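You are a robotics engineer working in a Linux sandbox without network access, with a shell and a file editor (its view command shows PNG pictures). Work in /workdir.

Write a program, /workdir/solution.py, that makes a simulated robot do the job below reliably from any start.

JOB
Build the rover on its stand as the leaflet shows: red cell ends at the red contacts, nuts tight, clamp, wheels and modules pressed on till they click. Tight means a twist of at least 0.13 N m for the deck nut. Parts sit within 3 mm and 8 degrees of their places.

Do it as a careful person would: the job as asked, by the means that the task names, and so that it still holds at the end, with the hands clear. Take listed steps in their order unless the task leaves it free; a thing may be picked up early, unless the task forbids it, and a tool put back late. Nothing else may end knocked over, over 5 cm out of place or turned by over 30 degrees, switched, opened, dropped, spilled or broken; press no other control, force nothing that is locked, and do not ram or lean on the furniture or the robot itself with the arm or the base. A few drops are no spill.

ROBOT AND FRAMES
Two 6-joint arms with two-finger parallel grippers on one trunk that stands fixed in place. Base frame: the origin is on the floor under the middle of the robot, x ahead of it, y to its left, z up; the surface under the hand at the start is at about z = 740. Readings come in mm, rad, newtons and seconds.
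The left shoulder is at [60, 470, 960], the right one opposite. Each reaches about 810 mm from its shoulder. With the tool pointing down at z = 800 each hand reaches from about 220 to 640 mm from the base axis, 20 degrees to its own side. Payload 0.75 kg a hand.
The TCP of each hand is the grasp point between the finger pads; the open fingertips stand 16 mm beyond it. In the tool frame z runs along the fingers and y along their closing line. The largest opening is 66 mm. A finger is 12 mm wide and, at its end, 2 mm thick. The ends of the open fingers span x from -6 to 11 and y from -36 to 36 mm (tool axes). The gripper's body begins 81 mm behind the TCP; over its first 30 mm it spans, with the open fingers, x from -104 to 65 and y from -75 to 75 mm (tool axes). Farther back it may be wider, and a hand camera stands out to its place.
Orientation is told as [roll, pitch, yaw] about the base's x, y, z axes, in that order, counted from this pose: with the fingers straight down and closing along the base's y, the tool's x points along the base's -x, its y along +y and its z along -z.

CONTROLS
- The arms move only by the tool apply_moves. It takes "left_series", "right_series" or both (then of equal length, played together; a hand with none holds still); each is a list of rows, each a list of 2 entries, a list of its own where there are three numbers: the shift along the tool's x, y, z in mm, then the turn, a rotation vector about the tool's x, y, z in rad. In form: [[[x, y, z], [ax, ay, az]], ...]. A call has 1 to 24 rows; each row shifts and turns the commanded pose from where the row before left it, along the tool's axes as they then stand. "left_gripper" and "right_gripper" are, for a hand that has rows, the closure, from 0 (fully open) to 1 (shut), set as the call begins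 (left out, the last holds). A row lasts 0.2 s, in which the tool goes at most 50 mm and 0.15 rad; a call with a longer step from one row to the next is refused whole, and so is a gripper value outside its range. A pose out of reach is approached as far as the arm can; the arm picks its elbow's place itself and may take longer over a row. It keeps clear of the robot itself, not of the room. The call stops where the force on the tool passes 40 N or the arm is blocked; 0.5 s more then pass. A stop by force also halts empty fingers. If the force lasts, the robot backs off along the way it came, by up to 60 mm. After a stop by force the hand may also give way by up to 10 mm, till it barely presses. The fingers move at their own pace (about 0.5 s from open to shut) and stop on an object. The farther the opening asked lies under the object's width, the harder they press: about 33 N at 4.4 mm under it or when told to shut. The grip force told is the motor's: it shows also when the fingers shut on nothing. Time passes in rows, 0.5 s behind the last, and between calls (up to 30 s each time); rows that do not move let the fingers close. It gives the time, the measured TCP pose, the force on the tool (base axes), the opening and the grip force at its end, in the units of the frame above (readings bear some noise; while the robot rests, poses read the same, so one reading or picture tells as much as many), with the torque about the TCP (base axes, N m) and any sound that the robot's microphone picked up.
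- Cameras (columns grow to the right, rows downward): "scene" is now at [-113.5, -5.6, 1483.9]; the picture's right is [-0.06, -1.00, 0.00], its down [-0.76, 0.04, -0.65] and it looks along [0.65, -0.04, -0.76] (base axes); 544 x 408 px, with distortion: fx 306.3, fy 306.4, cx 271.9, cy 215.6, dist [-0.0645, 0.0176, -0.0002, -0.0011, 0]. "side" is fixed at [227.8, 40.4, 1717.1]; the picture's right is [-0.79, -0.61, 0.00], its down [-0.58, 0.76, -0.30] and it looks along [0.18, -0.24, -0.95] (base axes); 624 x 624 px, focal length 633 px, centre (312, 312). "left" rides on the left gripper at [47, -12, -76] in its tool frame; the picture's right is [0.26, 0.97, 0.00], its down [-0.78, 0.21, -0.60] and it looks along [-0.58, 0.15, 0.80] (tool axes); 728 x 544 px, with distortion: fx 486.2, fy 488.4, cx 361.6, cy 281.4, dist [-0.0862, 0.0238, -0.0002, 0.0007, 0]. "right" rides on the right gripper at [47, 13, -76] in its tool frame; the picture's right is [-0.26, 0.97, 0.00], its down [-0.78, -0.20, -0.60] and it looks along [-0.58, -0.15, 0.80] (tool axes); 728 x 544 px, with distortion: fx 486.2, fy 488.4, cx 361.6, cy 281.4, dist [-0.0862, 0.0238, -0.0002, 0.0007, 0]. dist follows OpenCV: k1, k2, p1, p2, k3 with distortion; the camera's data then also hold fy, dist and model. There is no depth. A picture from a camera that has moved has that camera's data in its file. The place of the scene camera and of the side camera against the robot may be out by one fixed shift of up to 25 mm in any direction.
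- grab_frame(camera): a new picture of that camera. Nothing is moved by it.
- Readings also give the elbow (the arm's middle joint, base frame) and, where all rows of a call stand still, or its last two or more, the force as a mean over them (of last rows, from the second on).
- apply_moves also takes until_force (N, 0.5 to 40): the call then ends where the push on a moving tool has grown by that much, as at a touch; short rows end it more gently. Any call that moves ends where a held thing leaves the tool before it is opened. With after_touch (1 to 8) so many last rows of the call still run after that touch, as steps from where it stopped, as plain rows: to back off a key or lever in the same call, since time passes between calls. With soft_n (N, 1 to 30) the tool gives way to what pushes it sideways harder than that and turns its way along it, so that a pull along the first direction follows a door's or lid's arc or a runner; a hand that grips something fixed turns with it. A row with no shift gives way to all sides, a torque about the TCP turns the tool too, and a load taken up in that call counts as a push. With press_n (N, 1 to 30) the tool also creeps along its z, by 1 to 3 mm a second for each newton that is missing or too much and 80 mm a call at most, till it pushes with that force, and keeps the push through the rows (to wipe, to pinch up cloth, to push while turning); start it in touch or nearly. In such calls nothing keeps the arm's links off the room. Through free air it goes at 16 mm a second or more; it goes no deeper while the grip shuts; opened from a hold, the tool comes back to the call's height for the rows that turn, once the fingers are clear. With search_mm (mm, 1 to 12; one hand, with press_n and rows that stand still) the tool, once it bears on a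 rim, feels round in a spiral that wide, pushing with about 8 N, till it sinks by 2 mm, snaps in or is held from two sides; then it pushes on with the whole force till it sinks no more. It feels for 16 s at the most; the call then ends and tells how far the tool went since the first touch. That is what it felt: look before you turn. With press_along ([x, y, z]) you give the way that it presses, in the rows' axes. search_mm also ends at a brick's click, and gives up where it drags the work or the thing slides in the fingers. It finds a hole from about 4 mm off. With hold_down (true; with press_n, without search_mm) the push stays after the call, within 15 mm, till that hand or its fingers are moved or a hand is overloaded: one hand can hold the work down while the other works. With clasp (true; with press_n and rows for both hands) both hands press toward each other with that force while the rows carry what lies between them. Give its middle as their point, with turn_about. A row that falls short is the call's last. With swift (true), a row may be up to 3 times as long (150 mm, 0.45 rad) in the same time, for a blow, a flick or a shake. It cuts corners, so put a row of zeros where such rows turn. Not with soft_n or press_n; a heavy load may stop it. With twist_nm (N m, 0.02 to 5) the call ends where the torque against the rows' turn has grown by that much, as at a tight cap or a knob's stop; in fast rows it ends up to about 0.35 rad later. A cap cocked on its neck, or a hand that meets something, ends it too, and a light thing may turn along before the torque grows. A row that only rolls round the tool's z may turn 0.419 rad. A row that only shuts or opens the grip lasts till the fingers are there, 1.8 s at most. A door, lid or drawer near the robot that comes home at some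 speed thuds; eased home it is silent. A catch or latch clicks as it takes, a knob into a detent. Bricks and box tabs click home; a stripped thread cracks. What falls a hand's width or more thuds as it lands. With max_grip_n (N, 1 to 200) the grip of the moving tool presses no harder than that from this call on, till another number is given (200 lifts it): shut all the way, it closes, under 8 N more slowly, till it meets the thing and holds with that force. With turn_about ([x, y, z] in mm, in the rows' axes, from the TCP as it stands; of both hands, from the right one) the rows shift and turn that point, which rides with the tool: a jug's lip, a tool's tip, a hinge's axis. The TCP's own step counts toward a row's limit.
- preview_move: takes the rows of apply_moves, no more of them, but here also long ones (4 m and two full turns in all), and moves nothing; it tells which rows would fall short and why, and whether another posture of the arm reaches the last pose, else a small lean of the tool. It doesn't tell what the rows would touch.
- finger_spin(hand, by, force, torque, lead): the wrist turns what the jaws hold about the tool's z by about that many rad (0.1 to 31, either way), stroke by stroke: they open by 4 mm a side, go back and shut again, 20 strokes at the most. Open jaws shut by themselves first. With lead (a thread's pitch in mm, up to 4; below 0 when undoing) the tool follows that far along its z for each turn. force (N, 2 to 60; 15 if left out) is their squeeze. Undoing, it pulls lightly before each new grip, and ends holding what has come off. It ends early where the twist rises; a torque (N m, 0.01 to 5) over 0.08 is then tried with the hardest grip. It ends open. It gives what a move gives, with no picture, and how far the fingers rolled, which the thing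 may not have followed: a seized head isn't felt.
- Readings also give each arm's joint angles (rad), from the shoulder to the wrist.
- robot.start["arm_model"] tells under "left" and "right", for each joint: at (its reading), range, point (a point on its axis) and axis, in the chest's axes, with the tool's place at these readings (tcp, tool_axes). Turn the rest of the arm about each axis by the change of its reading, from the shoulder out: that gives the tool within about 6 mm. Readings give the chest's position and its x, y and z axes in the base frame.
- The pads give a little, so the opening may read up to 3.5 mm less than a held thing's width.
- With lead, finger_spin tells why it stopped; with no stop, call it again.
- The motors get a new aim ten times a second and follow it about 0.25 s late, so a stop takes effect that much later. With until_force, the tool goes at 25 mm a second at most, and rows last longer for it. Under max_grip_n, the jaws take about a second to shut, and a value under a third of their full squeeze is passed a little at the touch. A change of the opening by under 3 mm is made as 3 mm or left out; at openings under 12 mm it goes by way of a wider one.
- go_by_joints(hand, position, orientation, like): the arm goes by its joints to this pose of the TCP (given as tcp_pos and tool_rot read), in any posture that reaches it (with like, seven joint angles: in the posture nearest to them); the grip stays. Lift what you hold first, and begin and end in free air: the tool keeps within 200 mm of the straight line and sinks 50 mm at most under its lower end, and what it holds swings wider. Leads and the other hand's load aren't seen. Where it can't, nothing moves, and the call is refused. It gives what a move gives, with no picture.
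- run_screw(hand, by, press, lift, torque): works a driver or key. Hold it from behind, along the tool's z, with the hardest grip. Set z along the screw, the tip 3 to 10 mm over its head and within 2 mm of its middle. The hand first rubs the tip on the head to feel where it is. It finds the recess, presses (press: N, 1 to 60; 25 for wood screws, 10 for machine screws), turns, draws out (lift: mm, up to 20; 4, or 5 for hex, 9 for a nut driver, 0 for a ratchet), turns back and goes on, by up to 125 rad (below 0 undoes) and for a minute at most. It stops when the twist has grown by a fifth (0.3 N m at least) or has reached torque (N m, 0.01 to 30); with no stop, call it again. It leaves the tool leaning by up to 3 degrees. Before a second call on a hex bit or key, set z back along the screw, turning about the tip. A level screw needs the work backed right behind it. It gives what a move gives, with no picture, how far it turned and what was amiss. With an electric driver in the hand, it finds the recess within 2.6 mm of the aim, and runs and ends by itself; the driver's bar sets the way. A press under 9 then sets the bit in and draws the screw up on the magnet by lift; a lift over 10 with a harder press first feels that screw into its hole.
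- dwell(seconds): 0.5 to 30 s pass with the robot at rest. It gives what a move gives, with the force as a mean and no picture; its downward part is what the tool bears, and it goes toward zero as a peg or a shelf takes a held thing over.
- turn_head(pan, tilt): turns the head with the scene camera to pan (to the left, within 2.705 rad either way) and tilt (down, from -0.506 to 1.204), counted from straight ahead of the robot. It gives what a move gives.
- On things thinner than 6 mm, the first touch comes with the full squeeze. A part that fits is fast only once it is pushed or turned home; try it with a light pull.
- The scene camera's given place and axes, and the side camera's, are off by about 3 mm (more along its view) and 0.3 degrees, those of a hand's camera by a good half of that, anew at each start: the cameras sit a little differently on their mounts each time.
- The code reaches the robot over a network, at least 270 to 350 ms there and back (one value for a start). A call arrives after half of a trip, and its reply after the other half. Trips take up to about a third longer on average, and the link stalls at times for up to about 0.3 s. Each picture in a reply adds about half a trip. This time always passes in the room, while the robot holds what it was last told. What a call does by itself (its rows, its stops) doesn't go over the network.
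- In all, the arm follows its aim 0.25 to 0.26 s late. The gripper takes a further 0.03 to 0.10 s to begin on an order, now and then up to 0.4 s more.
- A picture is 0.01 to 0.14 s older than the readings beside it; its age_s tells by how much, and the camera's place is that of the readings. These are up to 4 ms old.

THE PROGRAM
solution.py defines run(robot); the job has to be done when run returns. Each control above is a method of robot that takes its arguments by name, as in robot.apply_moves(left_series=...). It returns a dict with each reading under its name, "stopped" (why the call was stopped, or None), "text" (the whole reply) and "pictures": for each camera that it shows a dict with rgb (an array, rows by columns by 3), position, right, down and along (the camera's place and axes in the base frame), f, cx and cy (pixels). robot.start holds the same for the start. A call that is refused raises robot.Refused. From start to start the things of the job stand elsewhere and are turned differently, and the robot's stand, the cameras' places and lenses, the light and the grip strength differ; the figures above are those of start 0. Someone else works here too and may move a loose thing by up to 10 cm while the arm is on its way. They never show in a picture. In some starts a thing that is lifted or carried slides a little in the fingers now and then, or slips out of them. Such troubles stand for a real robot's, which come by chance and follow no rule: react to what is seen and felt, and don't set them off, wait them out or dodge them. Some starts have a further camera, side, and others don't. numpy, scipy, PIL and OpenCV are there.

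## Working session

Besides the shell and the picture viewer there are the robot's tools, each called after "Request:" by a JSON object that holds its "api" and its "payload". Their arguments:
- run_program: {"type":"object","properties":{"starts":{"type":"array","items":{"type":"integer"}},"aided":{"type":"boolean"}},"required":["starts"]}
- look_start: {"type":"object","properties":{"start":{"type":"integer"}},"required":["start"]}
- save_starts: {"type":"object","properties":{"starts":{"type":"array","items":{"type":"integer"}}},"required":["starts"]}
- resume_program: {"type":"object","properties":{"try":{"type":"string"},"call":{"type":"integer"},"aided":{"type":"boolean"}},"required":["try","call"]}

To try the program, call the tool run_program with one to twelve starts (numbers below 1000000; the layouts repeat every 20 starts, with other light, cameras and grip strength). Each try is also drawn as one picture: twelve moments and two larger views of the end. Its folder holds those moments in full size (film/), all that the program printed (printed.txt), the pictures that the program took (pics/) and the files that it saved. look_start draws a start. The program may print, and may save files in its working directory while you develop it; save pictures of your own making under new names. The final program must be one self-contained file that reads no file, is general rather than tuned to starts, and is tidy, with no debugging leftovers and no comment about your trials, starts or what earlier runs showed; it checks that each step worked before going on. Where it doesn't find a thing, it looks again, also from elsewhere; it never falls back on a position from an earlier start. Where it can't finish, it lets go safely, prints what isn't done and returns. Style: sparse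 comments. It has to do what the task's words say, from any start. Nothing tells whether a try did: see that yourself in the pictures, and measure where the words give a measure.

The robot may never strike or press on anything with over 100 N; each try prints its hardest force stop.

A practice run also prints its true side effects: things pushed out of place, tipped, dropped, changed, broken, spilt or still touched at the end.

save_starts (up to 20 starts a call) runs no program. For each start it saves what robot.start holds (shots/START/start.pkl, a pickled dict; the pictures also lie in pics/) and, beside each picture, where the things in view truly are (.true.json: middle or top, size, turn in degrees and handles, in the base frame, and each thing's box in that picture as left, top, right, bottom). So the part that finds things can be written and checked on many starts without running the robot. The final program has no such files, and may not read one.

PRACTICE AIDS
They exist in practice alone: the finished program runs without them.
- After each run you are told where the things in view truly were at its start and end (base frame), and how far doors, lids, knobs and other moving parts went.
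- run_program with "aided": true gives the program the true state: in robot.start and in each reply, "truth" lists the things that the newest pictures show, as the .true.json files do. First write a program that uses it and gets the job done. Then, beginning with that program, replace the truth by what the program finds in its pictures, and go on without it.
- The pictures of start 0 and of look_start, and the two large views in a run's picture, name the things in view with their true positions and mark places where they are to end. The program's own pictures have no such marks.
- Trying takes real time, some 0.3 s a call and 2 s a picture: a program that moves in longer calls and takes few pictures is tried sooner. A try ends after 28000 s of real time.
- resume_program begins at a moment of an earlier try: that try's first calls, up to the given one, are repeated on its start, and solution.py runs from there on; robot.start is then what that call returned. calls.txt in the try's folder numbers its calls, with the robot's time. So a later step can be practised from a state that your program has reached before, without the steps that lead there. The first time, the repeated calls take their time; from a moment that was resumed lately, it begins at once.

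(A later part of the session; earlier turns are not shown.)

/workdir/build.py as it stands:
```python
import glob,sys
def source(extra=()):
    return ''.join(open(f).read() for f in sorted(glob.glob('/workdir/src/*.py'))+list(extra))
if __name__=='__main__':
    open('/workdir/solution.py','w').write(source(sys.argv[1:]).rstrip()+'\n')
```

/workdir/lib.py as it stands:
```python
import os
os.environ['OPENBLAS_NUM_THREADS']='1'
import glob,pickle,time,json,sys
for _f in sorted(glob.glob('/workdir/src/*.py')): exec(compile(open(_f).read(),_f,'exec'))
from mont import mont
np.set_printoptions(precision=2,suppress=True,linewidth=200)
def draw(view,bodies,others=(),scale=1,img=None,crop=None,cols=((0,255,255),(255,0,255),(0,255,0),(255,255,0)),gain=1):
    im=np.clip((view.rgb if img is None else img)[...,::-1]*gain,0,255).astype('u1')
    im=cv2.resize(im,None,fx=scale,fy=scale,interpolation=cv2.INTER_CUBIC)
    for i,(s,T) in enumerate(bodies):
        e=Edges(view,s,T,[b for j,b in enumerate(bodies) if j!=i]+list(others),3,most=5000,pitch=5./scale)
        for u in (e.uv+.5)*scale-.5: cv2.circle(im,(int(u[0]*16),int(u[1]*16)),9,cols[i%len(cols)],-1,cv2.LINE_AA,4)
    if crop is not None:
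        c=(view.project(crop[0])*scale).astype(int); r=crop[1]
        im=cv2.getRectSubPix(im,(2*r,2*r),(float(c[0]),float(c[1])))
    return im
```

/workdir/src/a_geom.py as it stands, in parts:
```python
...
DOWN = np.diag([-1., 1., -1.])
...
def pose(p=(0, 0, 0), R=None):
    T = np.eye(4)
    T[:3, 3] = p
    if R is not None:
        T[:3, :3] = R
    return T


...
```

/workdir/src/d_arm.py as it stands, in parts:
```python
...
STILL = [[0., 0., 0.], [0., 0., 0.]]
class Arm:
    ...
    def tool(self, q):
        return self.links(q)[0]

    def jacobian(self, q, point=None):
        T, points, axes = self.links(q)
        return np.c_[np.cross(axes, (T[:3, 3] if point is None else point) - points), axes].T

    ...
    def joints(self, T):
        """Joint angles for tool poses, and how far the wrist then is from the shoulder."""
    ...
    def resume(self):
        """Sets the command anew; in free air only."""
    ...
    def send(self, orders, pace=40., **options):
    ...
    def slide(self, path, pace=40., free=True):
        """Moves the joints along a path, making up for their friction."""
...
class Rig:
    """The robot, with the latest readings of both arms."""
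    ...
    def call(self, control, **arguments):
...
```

View /workdir/start0/pics/000_scene.png

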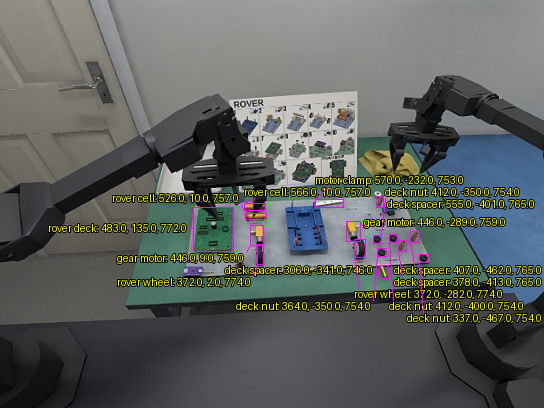

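```bash
cd /workdir && cat models.py parts.py ba.py && head -60 runs/008_start4/out.txt && ls runs/002_start0/pics
```

```text
from ba import *
OUT=dict(clamp=(86,112.5,-219,-109),snd=(74,110,-329.5,-293.5),spc=(-3,65,-267,-201),rng=(2.5,34.5,-336,-280),nut=(-113,-31,-277.5,-193),
 mr=(-51,21.5,-172,-120),wr=(-115,-62,-162,-122),ml=(-51,21.5,120,172),wl=(-115,-62,122,162),cell=(47,122,112,190),ctl=(-121,-83,258,322),drv=(-121,-83,195,235))
PM=dict(mx=132,mx0=-132,my=350,mr=9,gx=128.5,gx0=-128.5,gy=346.5,mz=-8)
for k,a in OUT.items():
    for i in range(4): PM[k+str(i)]=a[i]
def mat(p):
    s=plate((p.mx0,p.mx),(-p.my,p.my),(p.mz,0),p.mr,GREY)+outline((p.gx0,p.gx),(-p.gy,p.gy),GOLD)
    for k in OUT: s+=outline((p[k+'0'],p[k+'1']),(p[k+'2'],p[k+'3']),WHITE)
    return s
PC=dict(cx=83,cx0=-83,cy=55,cr=8,z=24,zb=20,p0=0,p1=70,pr=3,pz=28,hr=3.8,s1x=74,s1y=34.5,s0x=-74,s0y=45,sr=2.4,sr2=2.4,sz=70,szb=56,
 a0=-6,a1=-3,b0=59,b1=62,i0=27,i1=30,iz=38,o0=52,o1=55,oz=30,ez=32,k0=38,k1=52,ky=18,kz=46,qx=45,qy=12.5,qr=2.5,qz=52,
 c0=33.3,c1=36.3,cz=40,cw=12,c_a=-21,c_b=-57,l0=18,l1=28,li=9.7,lo=11.7,lz=33)
def chassis(p):
    z=p.z
    s=plate((p.cx0,p.cx),(-p.cy,p.cy),(p.zb,z),p.cr,BLUE)+plate((p.k0,p.k1),(-p.ky,p.ky),(z,p.kz),2,BLUE)
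    for x in (p.p0,p.p1): s+=rod((x,0),(z,p.pz),p.pr,STEEL)+rod((x,0),(z,z+.05),p.hr,BLACK)
    for g in (-1,1):
        for at in ((p.s1x,g*p.s1y),(p.s0x,g*p.s0y)): s+=rod(at,(z,p.szb),p.sr,BLUE)+rod(at,(p.szb,p.sz),p.sr2,STEEL)
        s+=box((p.a0,p.a1),(g*p.i0,g*p.o1),(z,p.ez),BLUE)+box((p.b0,p.b1),(g*p.i0,g*p.o1),(z,p.ez),BLUE)
        s+=box((p.a1,p.b0),(g*p.i0,g*p.i1),(z,p.iz),BLUE)+box((p.a1,p.b0),(g*p.o0,g*p.o1),(z,p.oz),BLUE)
        s+=rod((p.qx,g*p.qy),(p.kz,p.qz),p.qr,BLUE)
        for x,red in ((p.c_a,-1),(p.c_b,1)):
            s+=box((x-p.cw,x+p.cw),(g*p.c0,g*p.c1),(z,p.cz),RED if g==red else BLACK)
            for f in (-1,1): s+=box((x+f*p.li,x+f*p.lo),(g*p.l0,g*p.l1),(z,p.lz),BLUE)
    return s
station=lambda p:mat(p)+chassis(p)
from models import *
YELLOW,ORANGE,BRASS,PURPLE,BOARD,NAVY,TYRE,CREAM=(215,175,45),(220,140,45),(160,125,55),(90,50,150),(70,135,95),(25,35,70),(48,46,46),(205,200,190)
SLATE=(50,90,135)
def frame(x,y,z,t,c): return box((x[0]-t,x[0]),(y[0]-t,y[1]+t),z,c)+box((x[1],x[1]+t),(y[0]-t,y[1]+t),z,c)+box(x,(y[0]-t,y[0]),z,c)+box(x,(y[1],y[1]+t),z,c)
def disc(at,z,r,c,axis='z'): return rod(at,(z-.03,z+.03),r,c,axis)
def pm(c,h): return (c-h,c+h)
M={}
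M['motor']=(lambda p:box((p.x0,p.x1),pm(0,p.hy),pm(0,p.hz),YELLOW)+rod((0,0),(p.c0,p.x0),p.cr,STEEL,'x')+rod((0,0),(p.e0,p.c0),p.cr,TYRE,'x')+rod((0,p.az),(p.b,-p.hy),p.br,YELLOW,'y')+rod((0,p.az),(p.a,p.b),p.ar,WHITE,'y'),
  dict(x0=-26,x1=15,hy=9.3,hz=11,c0=-41,cr=9.5,e0=-44,b=-17,br=4.7,a=-28,ar=2.7,az=0))
M['wheel']=(lambda p:rod((0,0),pm(0,p.h),p.r,TYRE,'y')+disc((0,0),p.h,p.ri,GREY,'y')+disc((0,0),-p.h,p.ro,GREY,'y')+disc((0,0),p.h+.05,p.rh,TYRE,'y')+disc((0,0),-p.h-.05,p.rc,(190,100,65),'y'),dict(h=8,r=25.3,ri=20,ro=20,rh=3.5,rc=7))
M['cell']=(lambda p:rod((0,0),(-p.h,p.s),p.r,ORANGE,'y')+rod((0,0),(p.s,p.h),p.r,RED,'y')+disc((0,0),p.h,p.a,STEEL,'y')+disc((0,0),-p.h,p.b,STEEL,'y'),dict(h=32.5,s=21.5,r=9,a=4.3,b=7))
M['clamp']=(lambda p:plate(pm(0,p.x),pm(0,p.y),pm(0,p.z),p.r,CREAM)+sum([disc((0,s*p.hy),t*p.z,p.hr,TYRE) for s in (-1,1) for t in (-1,1)],[]),dict(x=7,y=49,z=5,r=3,hy=12,hr=3))
M['spacer']=(lambda p:rod((0,0),pm(0,p.h),p.r,BRASS)+disc((0,0),p.h,p.i,BLACK)+disc((0,0),-p.h,p.i,BLACK),dict(h=17,r=6.5,i=3.3))
M['nut']=(lambda p:rod((0,0),pm(0,p.h),p.r,TYRE)+disc((0,0),p.h,p.i,(70,50,20))+disc((0,0),-p.h,p.i,(70,50,20)),dict(h=6.3,r=10.8,i=3))
def deck(p):
    s=plate(pm(0,p.x),pm(0,p.y),(-p.t,0),p.r,BOARD)+rod((p.cx,p.cy),(0,p.ch),p.cr,NAVY)+disc((p.cx,p.cy),p.ch,p.cw,WHITE)+rod((p.sx,p.sy),(0,p.sh),p.sr,TYRE)+disc((p.sx,p.sy),p.sh,p.si,BOARD)
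    for g in (-1,1): s+=disc((p.h1x,g*p.h1y),0,p.hr,TYRE)+disc((p.h0x,g*p.h0y),0,p.hr,TYRE)
    for k in 'abcde': s+=frame(pm(p[k+'x'],p[k+'w']),pm(p[k+'y'],p[k+'l']),(0,p[k+'h']),p.wall,TYRE)
    return s+box(pm(p.ix,3.6),pm(p.iy,3.6),(0,1),(85,85,85))
M['deck']=(deck,dict(x=83,y=55,t=2,r=8,cx=0,cy=0,ch=22,cr=8,cw=7.4,sx=-9,sy=-35,sh=5,sr=10,si=7.5,h1x=73,h1y=34,h0x=-73,h0y=44,hr=3,wall=1.6,ix=44,iy=-41,
  ax=54,ay=0,aw=2.7,al=19.5,ah=4.5,bx=31,by=0,bw=2.7,bl=24,bh=4.5,cx_=0,dx=-21,dy=32,dw=2.7,dl=14,dh=4.5,ex=-63,ey=0,ew=4.5,el=10.5,eh=4.5))
d=M['deck'][1]; d.pop('cx_')
def deck(p):
    s=plate(pm(0,p.x),pm(0,p.y),(-p.t,0),p.r,BOARD)+rod((p.kx,p.ky),(0,p.kh),p.kr,NAVY)+disc((p.kx,p.ky),p.kh,p.kw,WHITE)+rod((p.sx,p.sy),(0,p.sh),p.sr,TYRE)+disc((p.sx,p.sy),p.sh,p.si,BOARD)
    for g in (-1,1): s+=disc((p.h1x,g*p.h1y),0,p.hr,TYRE)+disc((p.h0x,g*p.h0y),0,p.hr,TYRE)
    for k in 'abcde': s+=frame(pm(p[k+'x'],p[k+'w']),pm(p[k+'y'],p[k+'l']),(0,p[k+'h']),p.wall,TYRE)
    return s+box(pm(p.ix,3.6),pm(p.iy,3.6),(0,1),(85,85,85))
for a in ('x','y','h','r','w'): d['k'+a]=d.pop('c'+a)
d.update(cx=0,cy=32,cw=2.7,cl=10,ch=4.5); M['deck']=(deck,d)
M['controller']=(lambda p:plate(pm(0,p.x),pm(0,p.y),(-p.t,0),1.5,PURPLE)+box(pm(-p.rx,p.rw),pm(p.ry,p.l0),(p.z0,-p.t),TYRE)+box(pm(p.rx,p.rw),pm(p.ry,p.l1),(p.z0,-p.t),TYRE)
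  +box(pm(0,p.ux),(p.u0,p.u1),(0,p.uz),STEEL)+box(pm(0,p.sx),(p.s0,p.s1),(0,p.sz),STEEL)+box(pm(p.qx,p.q),pm(p.qy,p.q),(0,1),(75,75,75),PI/4),
  dict(x=13.5,y=26,t=1.6,rx=11.5,rw=2,ry=0,l0=24,l1=19,z0=-12,ux=4,u0=18,u1=26,uz=3,sx=6,s0=-24,s1=-13.5,sz=2,qx=0,qy=2,q=4.2))
M['driver']=(lambda p:plate(pm(0,p.x),pm(0,p.y),(-p.t,0),1.5,RED)+box(pm(-p.rx,p.rw),pm(p.ry,p.l0),(p.z0,-p.t),TYRE)+box(pm(p.rx,p.rw),pm(p.ry,p.l1),(p.z0,-p.t),TYRE)
  +box(pm(0,p.hx),(p.h0,p.h1),(0,p.hz),TYRE)+rod((p.cx,p.cy),(0,p.cz),p.cr,WHITE),dict(x=13,y=14.5,t=1.6,rx=10.5,rw=2,ry=0,l0=13.5,l1=9.5,z0=-12,hx=6.3,h0=-2,h1=10,hz=8,cx=0,cy=-9,cz=7,cr=3))
M['sounder']=(lambda p:rod((0,0),pm(0,p.h),p.r,CREAM)+rod((0,0),(p.z0,-p.h),p.pr,TYRE)+disc((0,0),p.h,p.g,GOLD)+disc((0,0),p.h+.05,p.i,TYRE),dict(h=6,r=11,z0=-14,pr=6.8,g=6,i=1.7))
M['range']=(lambda p:box((-p.t,0),pm(0,p.y),pm(0,p.z),SLATE)+box((p.p0,p.p1),pm(0,p.py),(p.z0,-p.z),TYRE)+sum([rod((s*p.ey,p.ez),(p.e,-p.t),p.er,STEEL,'x') for s in (-1,1)],[]),dict(t=1.6,y=22.5,z=10,p0=-7,p1=1,py=10,z0=-21,ey=13,ez=0,e=-13,er=8))
def R(yaw,*t): return rz(np.radians(yaw))@rotation(np.radians(t) if t else [0,0,0])
INST=dict(motor={3:[pose([0,-139.5,11]),pose([0,139.5,11],rx(PI))],9:[pose([0,-139.5,11]),pose([0,139.5,11],rx(PI))]},
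 wheel={s:[pose([-88,-142,25.5]),pose([-88,142,25.5],rz(PI))] for s in (3,9)},cell={s:[pose([66,150,9]),pose([106,150,9],rz(PI))] for s in (3,9)},
 clamp={9:[pose([106,-141,5],R(41))],3:[pose([131,-42,5],R(-6))]},spacer={9:[pose([125,-212,17]),pose([87,-216,17]),pose([-12,-360,9]),pose([11,-396,9])],3:[pose([10,-215,17])]},
 nut={9:[pose([x,y,6.3]) for x,y in ((-72,-249),(-17,-268),(-133,-193),(-120,-269))],3:[pose([x,y,6.3]) for x,y in ((-48,-210),(-96,-210))]},deck={s:[pose([23,275,14.2])] for s in (3,9)},
 controller={9:[pose([-105,335,12],R(165))],3:[pose([-128,362,7],R(220,0,-18,0))]},driver={9:[pose([-127,180,12],R(-85))],3:[pose([-133,182,12],R(130))]},
 sounder={9:[pose([92,-311,14])]},range={3:[pose([-75,-370,4],R(-8)@ry(-PI/2))]})
def load_fit():
    try: return pickle.load(open('tmp/parts.pkl','rb'))
    except: return {}
from lib import *
GREY,GREEN,BLUE,RED,BLACK=(150,152,156),(70,115,90),(55,95,165),(190,45,45),(28,28,30)
WHITE,GOLD,STEEL=(205,205,200),(200,165,70),(160,160,155)
def finger_mask(view,C,w):
    for s in (-1,1):
        for pts in ([(x,y,19.5) for x in (-3,7.5) for y in (0,2)]+[(x,y,-45) for x in (-17,19.5) for y in (3,32)],
                    [(x,y,z) for x,z in ((18,-31),(41.5,-64),(-20,-62),(-15,-31)) for y in (3,40)]):
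            P=np.array(pts,float); P[:,1]=s*(P[:,1]+w/2)
            P=(P[:,None,None]+(P[None,:,None]-P[:,None,None])*np.linspace(0,1,12)[:,None]).reshape(-1,3)
            uv=view.pixel(apply(inv(C),P))
            hull=cv2.convexHull(np.clip(uv,-9000,9000).astype(np.int32))
            cv2.fillConvexPoly(view.free,hull,0); cv2.polylines(view.free,[hull],True,0,26)
def load(run,o,tags=('',)):
    V=[]
    for l in pickle.load(open(f'runs/{run}/log.pkl','rb')):
        if l['kind']!='pic' or l['tag'] not in tags: continue
        r,h=l['r'],l['h']; v=View(l['pic']); v.rgb=None; v.raw=l['pic']['rgb']
        v.tool=pose(r[h+'_tcp_pos'],Rotation.from_euler('xyz',r[h+'_tool_rot']).as_matrix()@DOWN)
        v.read=v.T.copy(); v.h=h; v.r=r; v.run=run; v.o=np.array(o,float)
        finger_mask(v,inv(v.tool)@v.T,r[h+'_gripper_width'])
        v.T=shifted(v.T,-v.o); V.append(v)
    return V
class lit:
    def __init__(s,*v): s.v=v
    def __enter__(s):
        for v in s.v: v.rgb=cv2.GaussianBlur(v.raw.astype(np.float32),(0,0),.7)
    def __exit__(s,*a):
        for v in s.v: v.rgb=None
TABLE=Shape(box((-203,500),(-600,600),(-30,-8),GREEN)); TABLE=(TABLE,np.eye(4))
def locate(v,shape,shift,turn,others=(),**kw):
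    A=adjoint(v.T@pose([0,0,130]))
    f=Fit(shape,np.eye(4),A@spread(shift,turn)@A.T,[v],[TABLE]+list(others),**kw)
    return inv(f.T)@v.T,f
OUT=dict(clamp=(87,114,-218.5,-109),snd=(75,111,-329.5,-293.5),spc=(-2.5,66,-267,-201),rng=(2.5,35,-335.5,-280),nut=(-112.5,-30.5,-277.5,-194.5),
 mr=(-50,22.5,-172,-121),wr=(-114,-62,-162,-122.5),ml=(-50,22.5,121,172),wl=(-114,-62,122.5,162),cell=(48.5,122.5,111,188.5),ctl=(-119,-82.5,256,320),drv=(-118.5,-81.5,192.5,231.5))
def mat0():
    s=plate((-134,134),(-348,348),(-8,0),8,GREY)+outline((-130,130),(-344,344),GOLD)
    for a in OUT.values(): s+=outline(a[:2],a[2:],WHITE)
    return s

class P(dict):
    __getattr__=dict.__getitem__
def arrays(solids): return [np.array(c) for c in list(zip(*solids))[1:4]]
def sens(fn,p,names):
    c0,a0,h0=arrays(fn(P(p))); out=[]
    for n in names:
        q=P(p); q[n]+=1e-3; c,a,h=arrays(fn(q)); out.append(((c-c0)*1e3,(a*h[:,None]-a0*h0[:,None])*1e3))
    return np.array([o[0] for o in out]),np.array([o[1] for o in out])
def adjust(fn,p,V,inst=None,fixed=(),sched=((8,3),(6,2),(5,1.5),(4,1),(4,.8)),others=lambda v:[TABLE],cams=True,poses=True,pcov=None,damp=1.,verbose=True):
    """inst: {key:(T,[views])}; None -> the body is at identity in all views"""
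    inst=inst or {0:[np.eye(4),V]}
    if cams: poses=False
    names=[n for n in p if n not in fixed]; m=len(names)
    for reach,width in sched:
        S=Shape(fn(P(p))); dc,dA=sens(fn,p,names) if m else (np.zeros((0,len(S.kind),3)),np.zeros((0,len(S.kind),3,3)))
        groups=[(k,[v]) for k in inst for v in inst[k][1]] if cams else [(k,inst[k][1]) for k in inst]
        data=[]
        for k,vs in groups:
            Js,Ks,O,M=[],[],[],[]
            for v in vs:
                with lit(v): e=Edges(v,S,inst[k][0],others(v),reach,most=2500,pitch=3)
                u=np.einsum('nji,nj->ni',S.axes[e.owner],e.points-S.centre[e.owner])/np.maximum(S.half[e.owner],1e-6)
                dP=dc[:,e.owner]+np.einsum('mnij,nj->mni',dA[:,e.owner],u)
                Js.append(e.J); Ks.append(np.einsum('mni,ni->nm',dP,e.J[:,:3])); O.append(e.offset); M.append(e.merit)
            data.append([np.vstack(x) for x in (Js,Ks,O,M)]+[np.zeros(6)])
        dp=np.zeros(m); pc=np.diag([1,1,1,3e3,3e3,3e3]) if pcov is None else np.linalg.inv(pcov)
        if not(cams or poses): pc=np.eye(6)*1e15
        for it in range(5):
            H=np.eye(m)*damp*20; g=np.zeros(m); keep=[]; tot=[];res=[]
            for J,K,O,M,d in data:
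                miss=O-(J@d+K@dp)[:,None]; like=M/(1+(miss/width)**2/2)**2; b=like.argmax(1)[:,None]
                w=np.take_along_axis(like,b,1)[:,0]; y=np.take_along_axis(O,b,1)[:,0]; tot.append(w); res.append(np.take_along_axis(miss,b,1)[w>.3,0])
                A=np.linalg.inv(J.T@(J*w[:,None])+pc); B=K.T@(J*w[:,None]); a=J.T@(w*y)
                H+=K.T@(K*w[:,None])-B@A@B.T; g+=K.T@(w*y)-B@A@a; keep.append((A,B,a))
            dp=np.linalg.solve(H,g) if m else dp
            for D,(A,B,a) in zip(data,keep): D[4]=A@(a-B.T@dp)
        for n,x in zip(names,dp): p[n]+=x
        for (k,vs),D,w in zip(groups,data,tot):
            if cams: vs[0].T=inst[k][0]@inv(step(D[4]))@inv(inst[k][0])@vs[0].T; vs[0].share=w.mean()
            else: inst[k][0]=inst[k][0]@step(D[4])
        if verbose: print('share %.3f rms %.2f'%(np.concatenate(tot).mean(),np.concatenate(res).std()),end='; ')
    if verbose:
        sd=np.sqrt(np.diag(np.linalg.inv(H))) if m else []
        print('\n'+', '.join(f"{n}={p[n]:.2f}"+('?' if s>.06 else '') for n,s in zip(names,sd)))
    return p
def views(runs=('005_start3','005_start9'),src='sfm'):
    V=[]
    for run in runs:
        W=load(run,{'005_start3':(410,60,748),'005_start9':(410,-140,748),'005_start11':(410,10,748)}[run])
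        for v,t in zip(W,pickle.load(open(f'tmp/{src}_{run}.pkl','rb'))[0]): v.T=t
        V+=W
    return V
def saveviews(V,dst='ba'):
    for run in set(v.run for v in V): pickle.dump(([v.T for v in V if v.run==run],),open(f'tmp/{dst}_{run}.pkl','wb'))
def near(V,Pt,n=6,half=60,size=420,margin=20):
    """the n most diverse close views of a point"""
    Pt=np.array(Pt,float); c=[]
    for v in V:
        X=apply(inv(v.T),Pt); ring=Pt+margin*np.array([[0,0,0],[1,0,0],[-1,0,0],[0,1,0],[0,-1,0]])
        if X[2]>50 and v.shows(v.project(ring)).all(): c.append((norm(X),v))
    c.sort(key=lambda a:a[0]); out=[]
    for lim in (.5,.3,.15,0):
        for d,v in c:
            if len(out)<n and v not in out and all(angle(v.T[:3,3]-Pt,u.T[:3,3]-Pt)>lim for u in out): out.append(v)
    return out
def zoom(v,Pt,half=45,size=440,bodies=(),others=(),gam=.75,axes=False):
    Pt=np.array(Pt,float); s=size/(2*half*v.focal[0]/apply(inv(v.T),Pt)[2]); c=v.project(Pt)
    M=np.array([[s,0,size/2-s*c[0]],[0,s,size/2-s*c[1]]])
    im=cv2.warpAffine((255*(v.raw[...,::-1]/255.)**gam).astype('u1'),M,(size,size),flags=cv2.INTER_CUBIC)
    dot=lambda u:tuple((16*(M@[*u,1])).astype(int))
    with lit(v):
        for i,(sh,T) in enumerate(bodies):
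            for u in Edges(v,sh,T,[b for j,b in enumerate(bodies) if j!=i]+list(others)+[TABLE],3,most=5000,pitch=2).uv: cv2.circle(im,dot(u),8,((0,255,255),(255,0,255),(0,255,0))[i%3],-1,cv2.LINE_AA,4)
    for a,col in zip(np.eye(3),((0,0,255),(0,255,0),(255,0,0))):
        d=(v.project(Pt+a*10)-c)*s; cv2.line(im,(50,50),tuple((50+d).astype(int)),col,2)
    return im
far 587.7768698401408
   [-0.25 -0.89 -6.51  7.24]
  s [-0.22  0.72  2.64  1.14] [ 0.92  0.15 -9.06  1.06  9.02  0.97]
  s [ 0.93 -0.26  4.76  6.24] [ -1.29  -0.89 -14.12   0.59  11.72   4.54]
  s [-0.85 -1.45 -2.75  6.81] [-1.32  0.45  8.17 -0.97 -1.91 -0.55]
  s [ 0.17 -0.47 -1.37  1.81] [-0.74 -1.3   7.07 -0.32 -6.78  0.48]
  d [0.21 0.7  1.82 5.08] [ 2.38 -1.31 -3.61 -4.18  1.91  3.68]
  d [0.27 0.54 3.33 3.77] [ 0.89 -2.44 -6.41 -0.72  5.65 -0.64]
  d [-0.76  0.02 -1.44  1.74] [ 0.89 -2.61  9.77 -0.91 -6.24  1.81]
  d [ 2.61  1.42  2.57 16.57] [  0.24  -3.12  -2.31   0.37 -10.84   3.59]
  band [ 0.76 -0.17  3.56 -0.22 -8.18 -2.57] [1.12 0.96 1.32 1.09 1.58 0.98]
far 504.3771453972316
   [-1.76 -2.54  0.27 10.77]
  s [1.34 2.16 0.28 7.95] [-0.78  2.83 -7.1   2.4  -4.42 -2.  ]
  s [ 0.06 -1.13  1.6   3.75] [-0.68 -5.22  4.37 -2.26  0.23 -3.2 ]
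  s [0.95 0.42 0.41 7.16] [ -0.46   6.71 -13.08   1.05  11.81  -1.35]
  s [-0.9  -1.03 -3.36  8.93] [ 1.8   4.81  4.98 -4.99 -0.52  3.31]
  d [-0.51  1.39  1.72  2.61] [ 2.02  0.12 -6.92  3.02  6.55 -0.5 ]
  d [ 0.23 -0.94 -0.26  2.34] [-1.87 -1.51  3.25  0.77 -2.13 -3.01]
  d [ 0.74 -0.44  0.65  1.12] [-1.98 -1.27 -0.3   0.7  -0.49 -2.2 ]
  d [-0.12 -0.9  -0.68  7.06] [-0.65  2.36 -1.74  0.8   5.18  2.99]
  band [-0.92  1.45 -3.57  2.93  2.   -4.21] [1.41 0.83 0.74 0.87 1.63 0.93]
far 537.3098367487444
   [ 0.78 -0.19  1.04  2.8 ]
  s [-0.99  0.07 -3.15  3.41] [ 0.3   1.19  8.34  2.61 -8.96 -0.91]
  s [ 0.56 -1.68 -1.25  6.4 ] [-1.79 -0.83  6.   -3.56 -4.08  6.1 ]
  s [-1.46 -0.6  -0.5   6.57] [ 1.45 -0.79  2.34 -0.71  4.72 -0.68]
  s [0.55 1.2  1.47 6.03] [ 0.49 -0.65 -3.22  0.84 -1.54  2.07]
  d [-0.51 -0.67  0.11  2.49] [ 0.57 -2.97  5.17 -2.6  -1.58  0.7 ]
  d [ 0.19  0.57 -1.13  3.75] [-0.33  2.47 -0.63  2.31 -3.09  1.69]
  d [ 0.33 -0.08 -1.    3.94] [-0.09 -0.1   4.21 -2.02 -6.83  3.88]
  d [-0.39 -0.71  0.66  4.75] [ 0.02 -0.95 -1.04 -0.74  6.01  2.46]
  band [-0.88  1.58  6.18  0.06 -6.02 -1.01] [1.38 0.94 0.71 0.52 1.57 0.94]
far 536.2040134164582
   [ 0.66 -0.49  1.16  2.71]
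  s [-1.43  1.02  0.41  8.06] [ 2.13 -1.81  1.56 -0.74  3.7  -4.34]
  s [ 0.2   0.4  -1.23  5.01] [-0.39  4.59 -3.36  3.18  2.03  0.92]
  s [ 0.85 -0.47 -0.8   3.6 ] [-0.13  2.09 -1.94 -2.84 -2.48  0.55]
  s [ 0.31 -0.04  0.78  2.53] [ 0.14 -0.66 -1.72 -1.4   0.8   4.08]
  d [ 0.14  0.13 -1.11  2.26] [-0.23  3.09 -1.58  1.41  0.37 -0.13]
  d [-2.06 -0.15 -1.6   7.53] [ 0.04 -0.45  5.87  0.43  2.72 -4.72]
  d [-0.16  0.31  1.05  6.09] [-0.43  1.24 -5.39  1.2   7.94  4.97]
  d [ 1.16 -0.18  0.7   9.02] [-0.07 -3.09  3.84  0.94 -9.49  0.42]
  band [-0.59  1.66  2.28 -0.06 -2.05 -3.04] [1.39 0.96 0.5  0.41 1.59 0.81]
far 532.7391852073879
   [0.27 0.24 0.98 6.72]
  s [ 0.75  0.63 -0.43  6.34] [ 0.56 -0.23  2.83 -1.61 -8.52  0.81]
  s [-0.98  0.13 -0.64  3.8 ] [ 0.1  -0.9   3.11  2.83  0.07  0.66]
  s [ 0.31 -0.56 -0.32  4.46] [ 0.07  1.79 -1.77 -3.7   1.84 -0.64]
  s [-0.46  0.56 -0.02  3.46] [ 0.57 -2.38  4.38  1.63 -4.31 -1.31]
  d [-1.25 -0.44  2.2   5.59] [ 0.36 -4.27 -0.49  0.93  9.3   1.91]
  d [1.34 0.38 0.44 4.19] [-0.62  1.87 -4.49  0.52 -1.59 -0.08]
  d [ 0.59  0.84 -3.05  5.22] [ 1.5   7.49 -2.88 -2.45 -3.22 -1.28]
  d [-0.65  0.54 -0.43  1.28] [ 1.54  0.06  1.26 -0.5   0.39  2.22]
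  band [ 1.27  5.78 -5.   -0.34  0.03  2.49] [1.4  0.82 0.56 0.43 1.58 0.73]
far 531.2878338450197
   [-0.48  2.1   2.97  2.49]
  s [-0.9  -0.47 -1.25  2.41] [ 0.8  -1.54  7.62 -3.94 -3.97  3.68]
  s [-1.17 -1.45 -1.56  6.42] [-1.43 -1.95  7.56  1.92 -1.41 -3.83]
  s [-0.03 -0.94 -0.13  1.05] [-1.46 -1.49  2.99  0.22 -1.3  -1.41]
000_left.json
000_left.png
000_right.json
000_right.png
000_scene.json
000_scene.png
000_side.json
000_side.png
003_right.json
003_right.png
006_right.json
006_right.png
008_right.json
008_right.png
010_right.json
010_right.png
013_right.json
013_right.png
015_right.json
015_right.png
017_right.json
017_right.png
020_right.json
020_right.png
023_right.json
023_right.png
027_right.json
027_right.png
030_right.json
030_right.png
032_left.json
032_left.png
035_left.json
035_left.png
037_left.json
037_left.png
```

```bash
cd /workdir && cat > exp/s2.py <<'EOF'

import os, pickle
def run(robot):
    start = int(os.getcwd().split('start')[-1]); np.set_printoptions(precision=2,suppress=True,linewidth=200)
    rig = Rig(robot); L, A = rig.arms; out = open('out.txt', 'w')
    for a in rig.arms: a.resume()
    L.slide([L.joints(pose([250, 400, 1000], DOWN))[0]])
    T = pose([480, -200, 860], DOWN); q, far = A.joints(T); A.send([q]); print(far, file=out)
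    Z = lambda d: [[0, 0, d], [0, 0, 0]]
    def mv(rows, **k): return rig.call('apply_moves', right_series=rows, **k)
    def gj(T): rig.call('go_by_joints', hand='right', position=T[:3, 3].tolist(), orientation=Rotation.from_matrix(T[:3, :3] @ DOWN).as_euler('xyz').tolist())
    st = lambda: np.r_[A.tool(A.q)[:3, 3] - T[:3, 3], (A.q - q) * 1e3]
    V = {4: [('1row', [[Z(30)]]), ('1row+4still', [[Z(30)] + [STILL] * 4]), ('10rows', [[Z(3)] * 10]), ('20rows', [[Z(1.5)] * 20]), ('28+2', [[Z(28)], [Z(2)]])],
         8: [('zero calls', [[Z(30)], [STILL], [STILL]]), ('24+2+2+2', [[Z(24)], [Z(2)], [Z(2)], [Z(2)]]), ('gj', None), ('24+6x1', [[Z(24)] + [Z(1)] * 6])]}[start]
    for name, calls in V:
        res = []
        for k in range(8):
            mv([Z(-30)]); r = []
            if calls is None: gj(T); r.append(st())
            else:
                for c in calls: mv(c); r.append(st())
            res.append(r)
        res = np.array(res); print(name, file=out)
        for i in range(res.shape[1]): print('  mean', res[:, i].mean(0), 'sd', res[:, i].std(0), file=out)
        print(res[:, -1], file=out)
    out.close()
EOF
python3 build.py exp/s2.py
```

```text
(no output)
```

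Request:
{"api": "run_program", "payload": {"starts": [4,8]}}

```text
start 4: the program ran to its end; ended at 148 s after 92 calls; force stops 0; side effects: none; picture: runs/009_start4/film.png
truly, at the start (base frame, mm): gear motor middle [446.0, 9.0, 759.0], turned 167.0 degrees; rover cell middle [526.0, 10.0, 757.0], turned 7.0 degrees; gear motor middle [446.0, -289.0, 759.0], turned 13.0 degrees; rover cell middle [566.0, 10.0, 757.0], turned -173.0 degrees; deck spacer middle [575.0, -411.0, 765.0], turned -119.0 degrees; deck spacer middle [510.0, -545.0, 757.0], turned -134.0 degrees; deck spacer middle [499.0, -327.0, 765.0], turned -128.0 degrees; deck spacer middle [427.0, -473.0, 765.0], turned -62.0 degrees; rover deck middle [483.0, 135.0, 772.0], turned -90.0 degrees; rover wheel middle [372.0, 2.0, 774.0], turned 71.0 degrees; rover wheel middle [372.0, -282.0, 774.0], turned 111.0 degrees; motor clamp middle [560.0, -305.0, 753.0], turned -90.0 degrees; deck nut middle [412.0, -350.0, 754.0], turned -90.0 degrees; deck nut middle [429.0, -556.0, 746.0], turned 88.0 degrees; deck nut middle [364.0, -350.0, 754.0], turned -90.0 degrees; deck nut middle [335.0, -475.0, 754.0], turned 80.0 degrees
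truly, at the end (base frame, mm): gear motor middle [446.0, 9.0, 759.0], turned 167.0 degrees; rover cell middle [526.0, 10.0, 757.0], turned 7.0 degrees; gear motor middle [446.0, -289.0, 759.0], turned 13.0 degrees; rover cell middle [566.0, 10.0, 757.0], turned -173.0 degrees; deck spacer middle [575.0, -411.0, 765.0], turned -119.0 degrees; deck spacer middle [510.0, -545.0, 757.0], turned -134.0 degrees; deck spacer middle [499.0, -327.0, 765.0], turned -128.0 degrees; deck spacer middle [427.0, -473.0, 765.0], turned -62.0 degrees; rover deck middle [483.0, 135.0, 772.0], turned -90.0 degrees; rover wheel middle [372.0, 2.0, 774.0], turned 71.0 degrees; rover wheel middle [372.0, -282.0, 774.0], turned 111.0 degrees; motor clamp middle [560.0, -305.0, 753.0], turned -90.0 degrees; deck nut middle [412.0, -350.0, 754.0], turned -90.0 degrees; deck nut middle [429.0, -556.0, 746.0], turned 88.0 degrees; deck nut middle [364.0, -350.0, 754.0], turned -90.0 degrees; deck nut middle [335.0, -475.0, 754.0], turned 80.0 degrees

start 8: the program ran to its end; ended at 136 s after 108 calls; force stops 0; side effects: none; picture: runs/009_start8/film.png
truly, at the start (base frame, mm): gear motor middle [446.0, 9.0, 759.0], turned 167.0 degrees; rover cell middle [526.0, 10.0, 757.0], turned 8.0 degrees; gear motor middle [446.0, -289.0, 759.0], turned 13.0 degrees; rover cell middle [566.0, 10.0, 757.0], turned -172.0 degrees; deck spacer middle [558.0, -407.0, 765.0], turned 36.0 degrees; deck spacer middle [473.0, -498.0, 757.0], turned -23.0 degrees; deck spacer middle [470.0, -355.0, 765.0], turned -90.0 degrees; deck spacer middle [435.0, -471.0, 765.0], turned -18.0 degrees; rover deck middle [483.0, 135.0, 772.0], turned -90.0 degrees; rover wheel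 middle [372.0, 2.0, 774.0], turned 72.0 degrees; rover wheel middle [372.0, -282.0, 774.0], turned 109.0 degrees; motor clamp middle [562.0, -290.0, 753.0], turned 76.0 degrees; deck nut middle [423.0, -354.0, 754.0], turned 100.0 degrees; deck nut middle [412.0, -400.0, 754.0], turned -90.0 degrees; deck nut middle [364.0, -350.0, 754.0], turned -90.0 degrees; deck nut middle [336.0, -451.0, 754.0], turned 148.0 degrees
truly, at the end (base frame, mm): gear motor middle [446.0, 9.0, 759.0], turned 167.0 degrees; rover cell middle [526.0, 10.0, 757.0], turned 8.0 degrees; gear motor middle [446.0, -289.0, 759.0], turned 13.0 degrees; rover cell middle [566.0, 10.0, 757.0], turned -172.0 degrees; deck spacer middle [558.0, -407.0, 765.0], turned 36.0 degrees; deck spacer middle [473.0, -498.0, 757.0], turned -23.0 degrees; deck spacer middle [470.0, -355.0, 765.0], turned -90.0 degrees; deck spacer middle [435.0, -471.0, 765.0], turned -18.0 degrees; rover deck middle [483.0, 135.0, 772.0], turned -90.0 degrees; rover wheel middle [372.0, 2.0, 774.0], turned 72.0 degrees; rover wheel middle [372.0, -282.0, 774.0], turned 109.0 degrees; motor clamp middle [562.0, -290.0, 753.0], turned 76.0 degrees; deck nut middle [423.0, -354.0, 754.0], turned 100.0 degrees; deck nut middle [412.0, -400.0, 754.0], turned -90.0 degrees; deck nut middle [364.0, -350.0, 754.0], turned -90.0 degrees; deck nut middle [336.0, -451.0, 754.0], turned 148.0 degrees
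```

```bash
cd /workdir && cat runs/009_start4/out.txt runs/009_start8/out.txt
```

```text
509.1562530304425
1row
  mean [-1.95 -0.58 -2.05  1.68  3.04  1.95 -1.46  5.22 -0.22] sd [0.47 0.57 0.67 0.79 2.06 2.26 0.41 1.69 0.13]
[[-2.37  0.18 -1.06  3.04 -0.04  3.91 -0.44  3.38 -0.11]
 [-1.86  0.24 -1.73  3.02  2.79  1.22 -1.59  3.84  0.06]
 [-1.   -0.19 -1.99  1.37  4.45 -0.81 -1.63  3.75 -0.21]
 [-1.88 -0.91 -2.14  1.23  3.4   1.65 -1.92  6.09 -0.22]
 [-1.88 -0.77 -3.03  1.3   5.6   0.91 -1.48  5.72 -0.27]
 [-1.68 -0.66 -2.44  1.26  5.52 -1.09 -1.49  7.76 -0.29]
 [-2.43 -1.28 -2.84  1.06  2.61  5.58 -1.57  3.64 -0.36]
 [-2.54 -1.29 -1.16  1.15 -0.01  4.24 -1.54  7.57 -0.33]]
1row+4still
  mean [-2.09 -1.3  -3.54  0.69  4.49  4.73 -1.64  2.62 -0.88] sd [0.66 0.38 0.93 0.31 2.75 5.27 0.22 3.65 0.63]
[[-1.29 -0.64 -2.24  0.92  5.97 -2.62 -1.63  8.23 -0.41]
 [-2.81 -1.65 -4.46  0.88  2.75 11.18 -1.65 -2.68 -0.42]
 [-2.83 -1.5  -3.03  1.2   0.77  9.57 -1.73  0.59 -0.27]
 [-2.51 -1.59 -3.18  0.82  1.81  8.23 -2.09  1.04 -0.37]
 [-2.73 -1.84 -3.75  0.53  2.28  9.46 -1.78  0.5  -0.54]
 [-1.96 -1.15 -5.28  0.69  8.22  4.28 -1.36  0.41 -1.7 ]
 [-1.33 -1.06 -2.61  0.23  5.96 -1.27 -1.54  7.46 -1.87]
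 [-1.29 -0.96 -3.79  0.28  8.15 -0.97 -1.34  5.4  -1.46]]
10rows
  mean [-1.06 -0.94 -3.38  0.16  7.59 -1.45 -1.62  5.4  -1.88] sd [0.33 0.24 0.31 0.17 1.79 2.63 0.23 1.83 0.06]
[[-1.31 -1.06 -3.62  0.28  6.22  1.88 -1.73  2.28 -1.81]
 [-1.48 -1.18 -3.46  0.13  6.79  0.32 -1.37  5.45 -1.94]
 [-0.61 -0.83 -3.89 -0.04  9.82 -3.61 -1.86  5.45 -1.93]
 [-0.92 -0.54 -3.14  0.53  8.04 -3.11 -1.21  6.09 -1.79]
 [-0.98 -0.98 -3.37  0.09  9.18 -4.33 -1.84  8.9  -1.88]
 [-1.51 -1.3  -2.8   0.11  4.09  2.78 -1.8   3.49 -1.87]
 [-1.05 -0.97 -3.23  0.17  7.21 -1.29 -1.77  5.37 -1.85]
 [-0.6  -0.68 -3.48  0.02  9.32 -4.2  -1.41  6.19 -1.98]]
20rows
  mean [-1.11 -0.96 -3.1   0.2   7.18 -1.7  -1.66  6.27 -1.86] sd [0.33 0.25 0.18 0.17 1.53 2.51 0.26 1.47 0.08]
[[-1.59 -1.3  -2.98  0.19  4.34  2.98 -1.76  3.37 -1.84]
 [-0.55 -0.65 -3.16  0.02  9.52 -5.72 -1.41  8.16 -1.98]
 [-1.24 -0.93 -2.72  0.48  5.81 -0.63 -1.86  5.78 -1.71]
 [-1.31 -0.97 -3.24  0.42  6.7  -0.35 -1.68  5.29 -1.76]
 [-0.85 -0.68 -3.09  0.27  8.67 -4.41 -1.31  7.9  -1.89]
 [-0.82 -0.84 -3.12  0.13  7.71 -2.59 -1.79  5.85 -1.87]
 [-1.1  -0.93 -3.34  0.13  7.88 -2.09 -1.37  6.4  -1.94]
 [-1.4  -1.39 -3.16 -0.04  6.78 -0.76 -2.1   7.4  -1.89]]
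28+2
  mean [-1.1  -0.77 -0.59  0.49  4.6  -6.09 -1.59 13.9  -1.12] sd [0.6  0.49 0.45 1.06 2.06 3.25 0.14 1.6  1.26]
  mean [-1.01 -0.67 -3.16  0.64  7.9  -2.8  -1.8   6.43 -1.02] sd [0.43 0.46 0.7  1.06 2.38 2.91 0.26 2.09 1.28]
[[-0.28 -0.51 -3.51  0.04 10.98 -7.08 -1.61  8.06 -1.93]
 [-1.12 -1.13 -3.79 -0.01  6.93  1.23 -1.84  2.3  -1.92]
 [-0.66 -0.93 -3.84 -0.28  9.74 -3.65 -1.53  6.04 -2.09]
 [-0.65 -0.89 -2.91 -0.24  8.21 -4.25 -1.52  7.63 -2.07]
 [-1.1  -1.35 -1.97 -0.35  4.43 -0.84 -1.98  7.35 -2.04]
 [-1.72 -0.49 -3.13  1.63  5.63  1.19 -1.58  3.85  0.31]
 [-1.15 -0.03 -3.91  2.03 11.2  -6.04 -2.24  8.65  0.73]
 [-1.41 -0.03 -2.2   2.28  6.07 -2.95 -2.12  7.56  0.82]]
509.1562530304425
zero calls
  mean [-2.33 -0.32 -2.66  2.17  2.59  4.95 -0.47  1.61 -1.25] sd [0.86 0.67 0.81 1.17 3.01 6.07 0.67 3.73 1.2 ]
  mean [-2.41 -0.4  -3.62  2.12  3.7   6.4  -0.46 -0.71 -1.33] sd [0.82 0.62 0.88 1.13 2.96 5.68 0.69 3.71 1.19]
  mean [-2.54 -0.47 -3.98  2.08  4.23  6.77 -0.32 -0.82 -1.37] sd [0.86 0.61 0.86 1.13 2.84 5.63 0.59 3.64 1.07]
[[-1.77  0.82 -3.65  3.84  7.63 -0.55 -1.45  2.21 -0.04]
 [-3.73 -0.58 -3.93  3.53  2.39  9.91 -1.2   0.51  0.21]
 [-3.12 -0.19 -3.47  3.08  1.9   9.1  -0.   -1.59 -0.17]
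 [-1.54 -0.43 -2.17  0.97  4.5  -0.24 -0.05  5.73 -2.2 ]
 [-1.19 -0.19 -4.81  0.98  9.77 -0.23 -0.05  0.86 -2.2 ]
 [-2.91 -1.13 -4.63  1.23  3.18 11.    0.05 -3.58 -2.11]
 [-3.31 -1.07 -4.14  1.7   0.77 13.56  0.24 -4.86 -1.94]
 [-2.73 -1.02 -5.04  1.28  3.69 11.57 -0.11 -5.81 -2.49]]
24+2+2+2
  mean [-1.91 -0.68  2.61  0.95 -4.53 -1.25 -0.07 14.07 -2.32] sd [0.59 0.29 0.75 0.27 2.16 4.22 0.23 2.84 0.26]
  mean [-2.06 -0.68 -0.26  1.1  -0.13  1.22 -0.04  8.68 -2.26] sd [0.82 0.45 0.77 0.25 1.78 4.45 0.17 2.09 0.25]
  mean [-2.01 -0.77 -1.74  0.9   1.61  3.38 -0.05  4.44 -2.29] sd [0.52 0.3  0.58 0.24 1.49 3.25 0.2  1.81 0.26]
  mean [-2.3  -0.87 -4.03  1.03  3.9   7.53  0.01 -1.75 -2.24] sd [0.41 0.24 0.47 0.31 0.68 1.62 0.31 1.33 0.26]
[[-2.14 -0.82 -3.94  1.16  3.38  8.14 -0.58 -3.25 -2.46]
 [-2.37 -0.92 -4.33  1.04  3.62  9.12 -0.03 -3.71 -2.18]
 [-3.15 -1.29 -5.    1.23  4.49 10.    0.04 -1.27 -2.55]
 [-2.63 -1.   -3.52  0.96  2.86  7.57  0.55  0.46 -1.89]
 [-2.03 -0.76 -4.15  1.    4.88  6.22 -0.22 -1.62 -2.59]
 [-2.17 -1.04 -4.15  0.61  3.73  8.26 -0.01 -2.89 -1.94]
 [-1.69 -0.65 -3.69  0.62  4.77  4.72  0.32 -0.97 -1.99]
 [-2.25 -0.47 -3.46  1.64  3.5   6.21  0.03 -0.76 -2.36]]
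gj
  mean [-1.7  -0.56 -3.04  0.96  4.43  3.01 -0.17  1.71 -2.35] sd [0.22 0.23 0.17 0.37 0.75 1.21 0.05 0.46 0.19]
[[-2.08 -0.41 -2.94  1.61  3.74  3.9  -0.13  1.88 -1.92]
 [-1.62 -0.23 -3.07  1.4   5.34  1.49 -0.07  2.39 -2.44]
 [-1.89 -0.64 -2.76  1.05  3.38  3.88 -0.2   1.92 -2.57]
 [-1.32 -0.26 -2.89  1.07  5.33  0.82 -0.2   2.26 -2.57]
 [-1.51 -0.52 -3.16  0.8   4.91  2.58 -0.12  1.24 -2.27]
 [-1.8  -0.84 -3.02  0.62  3.84  3.99 -0.19  1.66 -2.33]
 [-1.57 -0.68 -3.34  0.63  5.05  2.98 -0.19  1.23 -2.33]
 [-1.78 -0.91 -3.13  0.49  3.84  4.41 -0.24  1.07 -2.38]]
24+6x1
  mean [-1.71 -0.81 -3.    0.49  3.8   4.02 -0.01  1.2  -2.31] sd [0.25 0.24 0.35 0.31 1.08 1.39 0.22 0.96 0.18]
[[-2.02 -0.87 -2.94  0.83  3.39  4.54 -0.29  2.04 -2.65]
 [-1.4  -0.46 -3.25  0.58  5.47  1.9   0.45  1.37 -2.45]
 [-1.49 -0.6  -2.9   0.67  4.38  2.61 -0.17  1.58 -2.31]
 [-1.98 -0.82 -3.54  0.7   3.65  6.21  0.17 -1.04 -2.36]
 [-1.35 -0.83 -3.01  0.03  4.31  3.12  0.09  0.87 -2.2 ]
 [-1.95 -1.33 -2.31 -0.09  1.46  5.72 -0.08  2.13 -2.23]
 [-1.78 -0.84 -3.3   0.53  4.21  4.35 -0.04  0.83 -1.97]
 [-1.73 -0.76 -2.75  0.67  3.49  3.67 -0.17  1.81 -2.32]]
```

```bash
cd /workdir && cat > exp/s3.py <<'EOF'

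import os, pickle
def run(robot):
    start = int(os.getcwd().split('start')[-1]); np.set_printoptions(precision=2,suppress=True,linewidth=200)
    rig = Rig(robot); L, A = rig.arms; out = open('out.txt', 'w')
    for a in rig.arms: a.resume()
    L.slide([L.joints(pose([250, 400, 1000], DOWN))[0]])
    T = pose([480, -200, 920], DOWN); q0, far = A.joints(T)
    def gj(q):
        T = A.tool(q); A.command = q
        return rig.call('go_by_joints', hand='right', position=T[:3, 3].tolist(), orientation=Rotation.from_matrix(T[:3, :3] @ DOWN).as_euler('xyz').tolist(), like=np.insert(q * A.signs, 2, 0).tolist())
    d = np.array([1.2, 1.5, 1.5, 2, -3, 3]) * 1e-3
    res = {}
    for name in {4: ['gj', '1row', '1row+3'], 8: ['3rows', 'force', 'big4']}[start]:
        gj(q0 - 15 * d); gj(q0); q = q0; r = []
        for k in range(30):
            p = q; q = q + d * (4 if name == 'big4' else 1) * (.5 if name == 'big4' and 0 else 1)
            if name == 'big4' and k == 12: break
            if name == 'gj': t = gj(q)['t']
            elif name == '1row' or name == 'big4': A.send([q])
            elif name == '1row+3': A.send([q] * 4)
            elif name == '3rows': A.send(list(np.linspace(p, q, 4)[1:]))
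            elif name == 'force': A.send([q], until_force=35)
            r.append(np.r_[A.q - q])
        r = np.array(r); r = r[3:]; m = r.mean(0); print(name, 'mean', m * 1e3, 'sd', r.std(0) * 1e3, 'diff sd', np.diff(r, axis=0).std(0) * 1e3 / 1.41, rig.call('dwell', seconds=.5)['t'], file=out)
        J = A.jacobian(q); J[3:] *= 1e3; e = (r - m) @ J.T; print('   task', e.std(0), np.diff(e, axis=0).std(0) / 1.41, file=out)
        print(np.c_[(r - m) * 1e3, e][:14], file=out)
    out.close()
EOF
python3 build.py exp/s3.py
```

```text
(no output)
```

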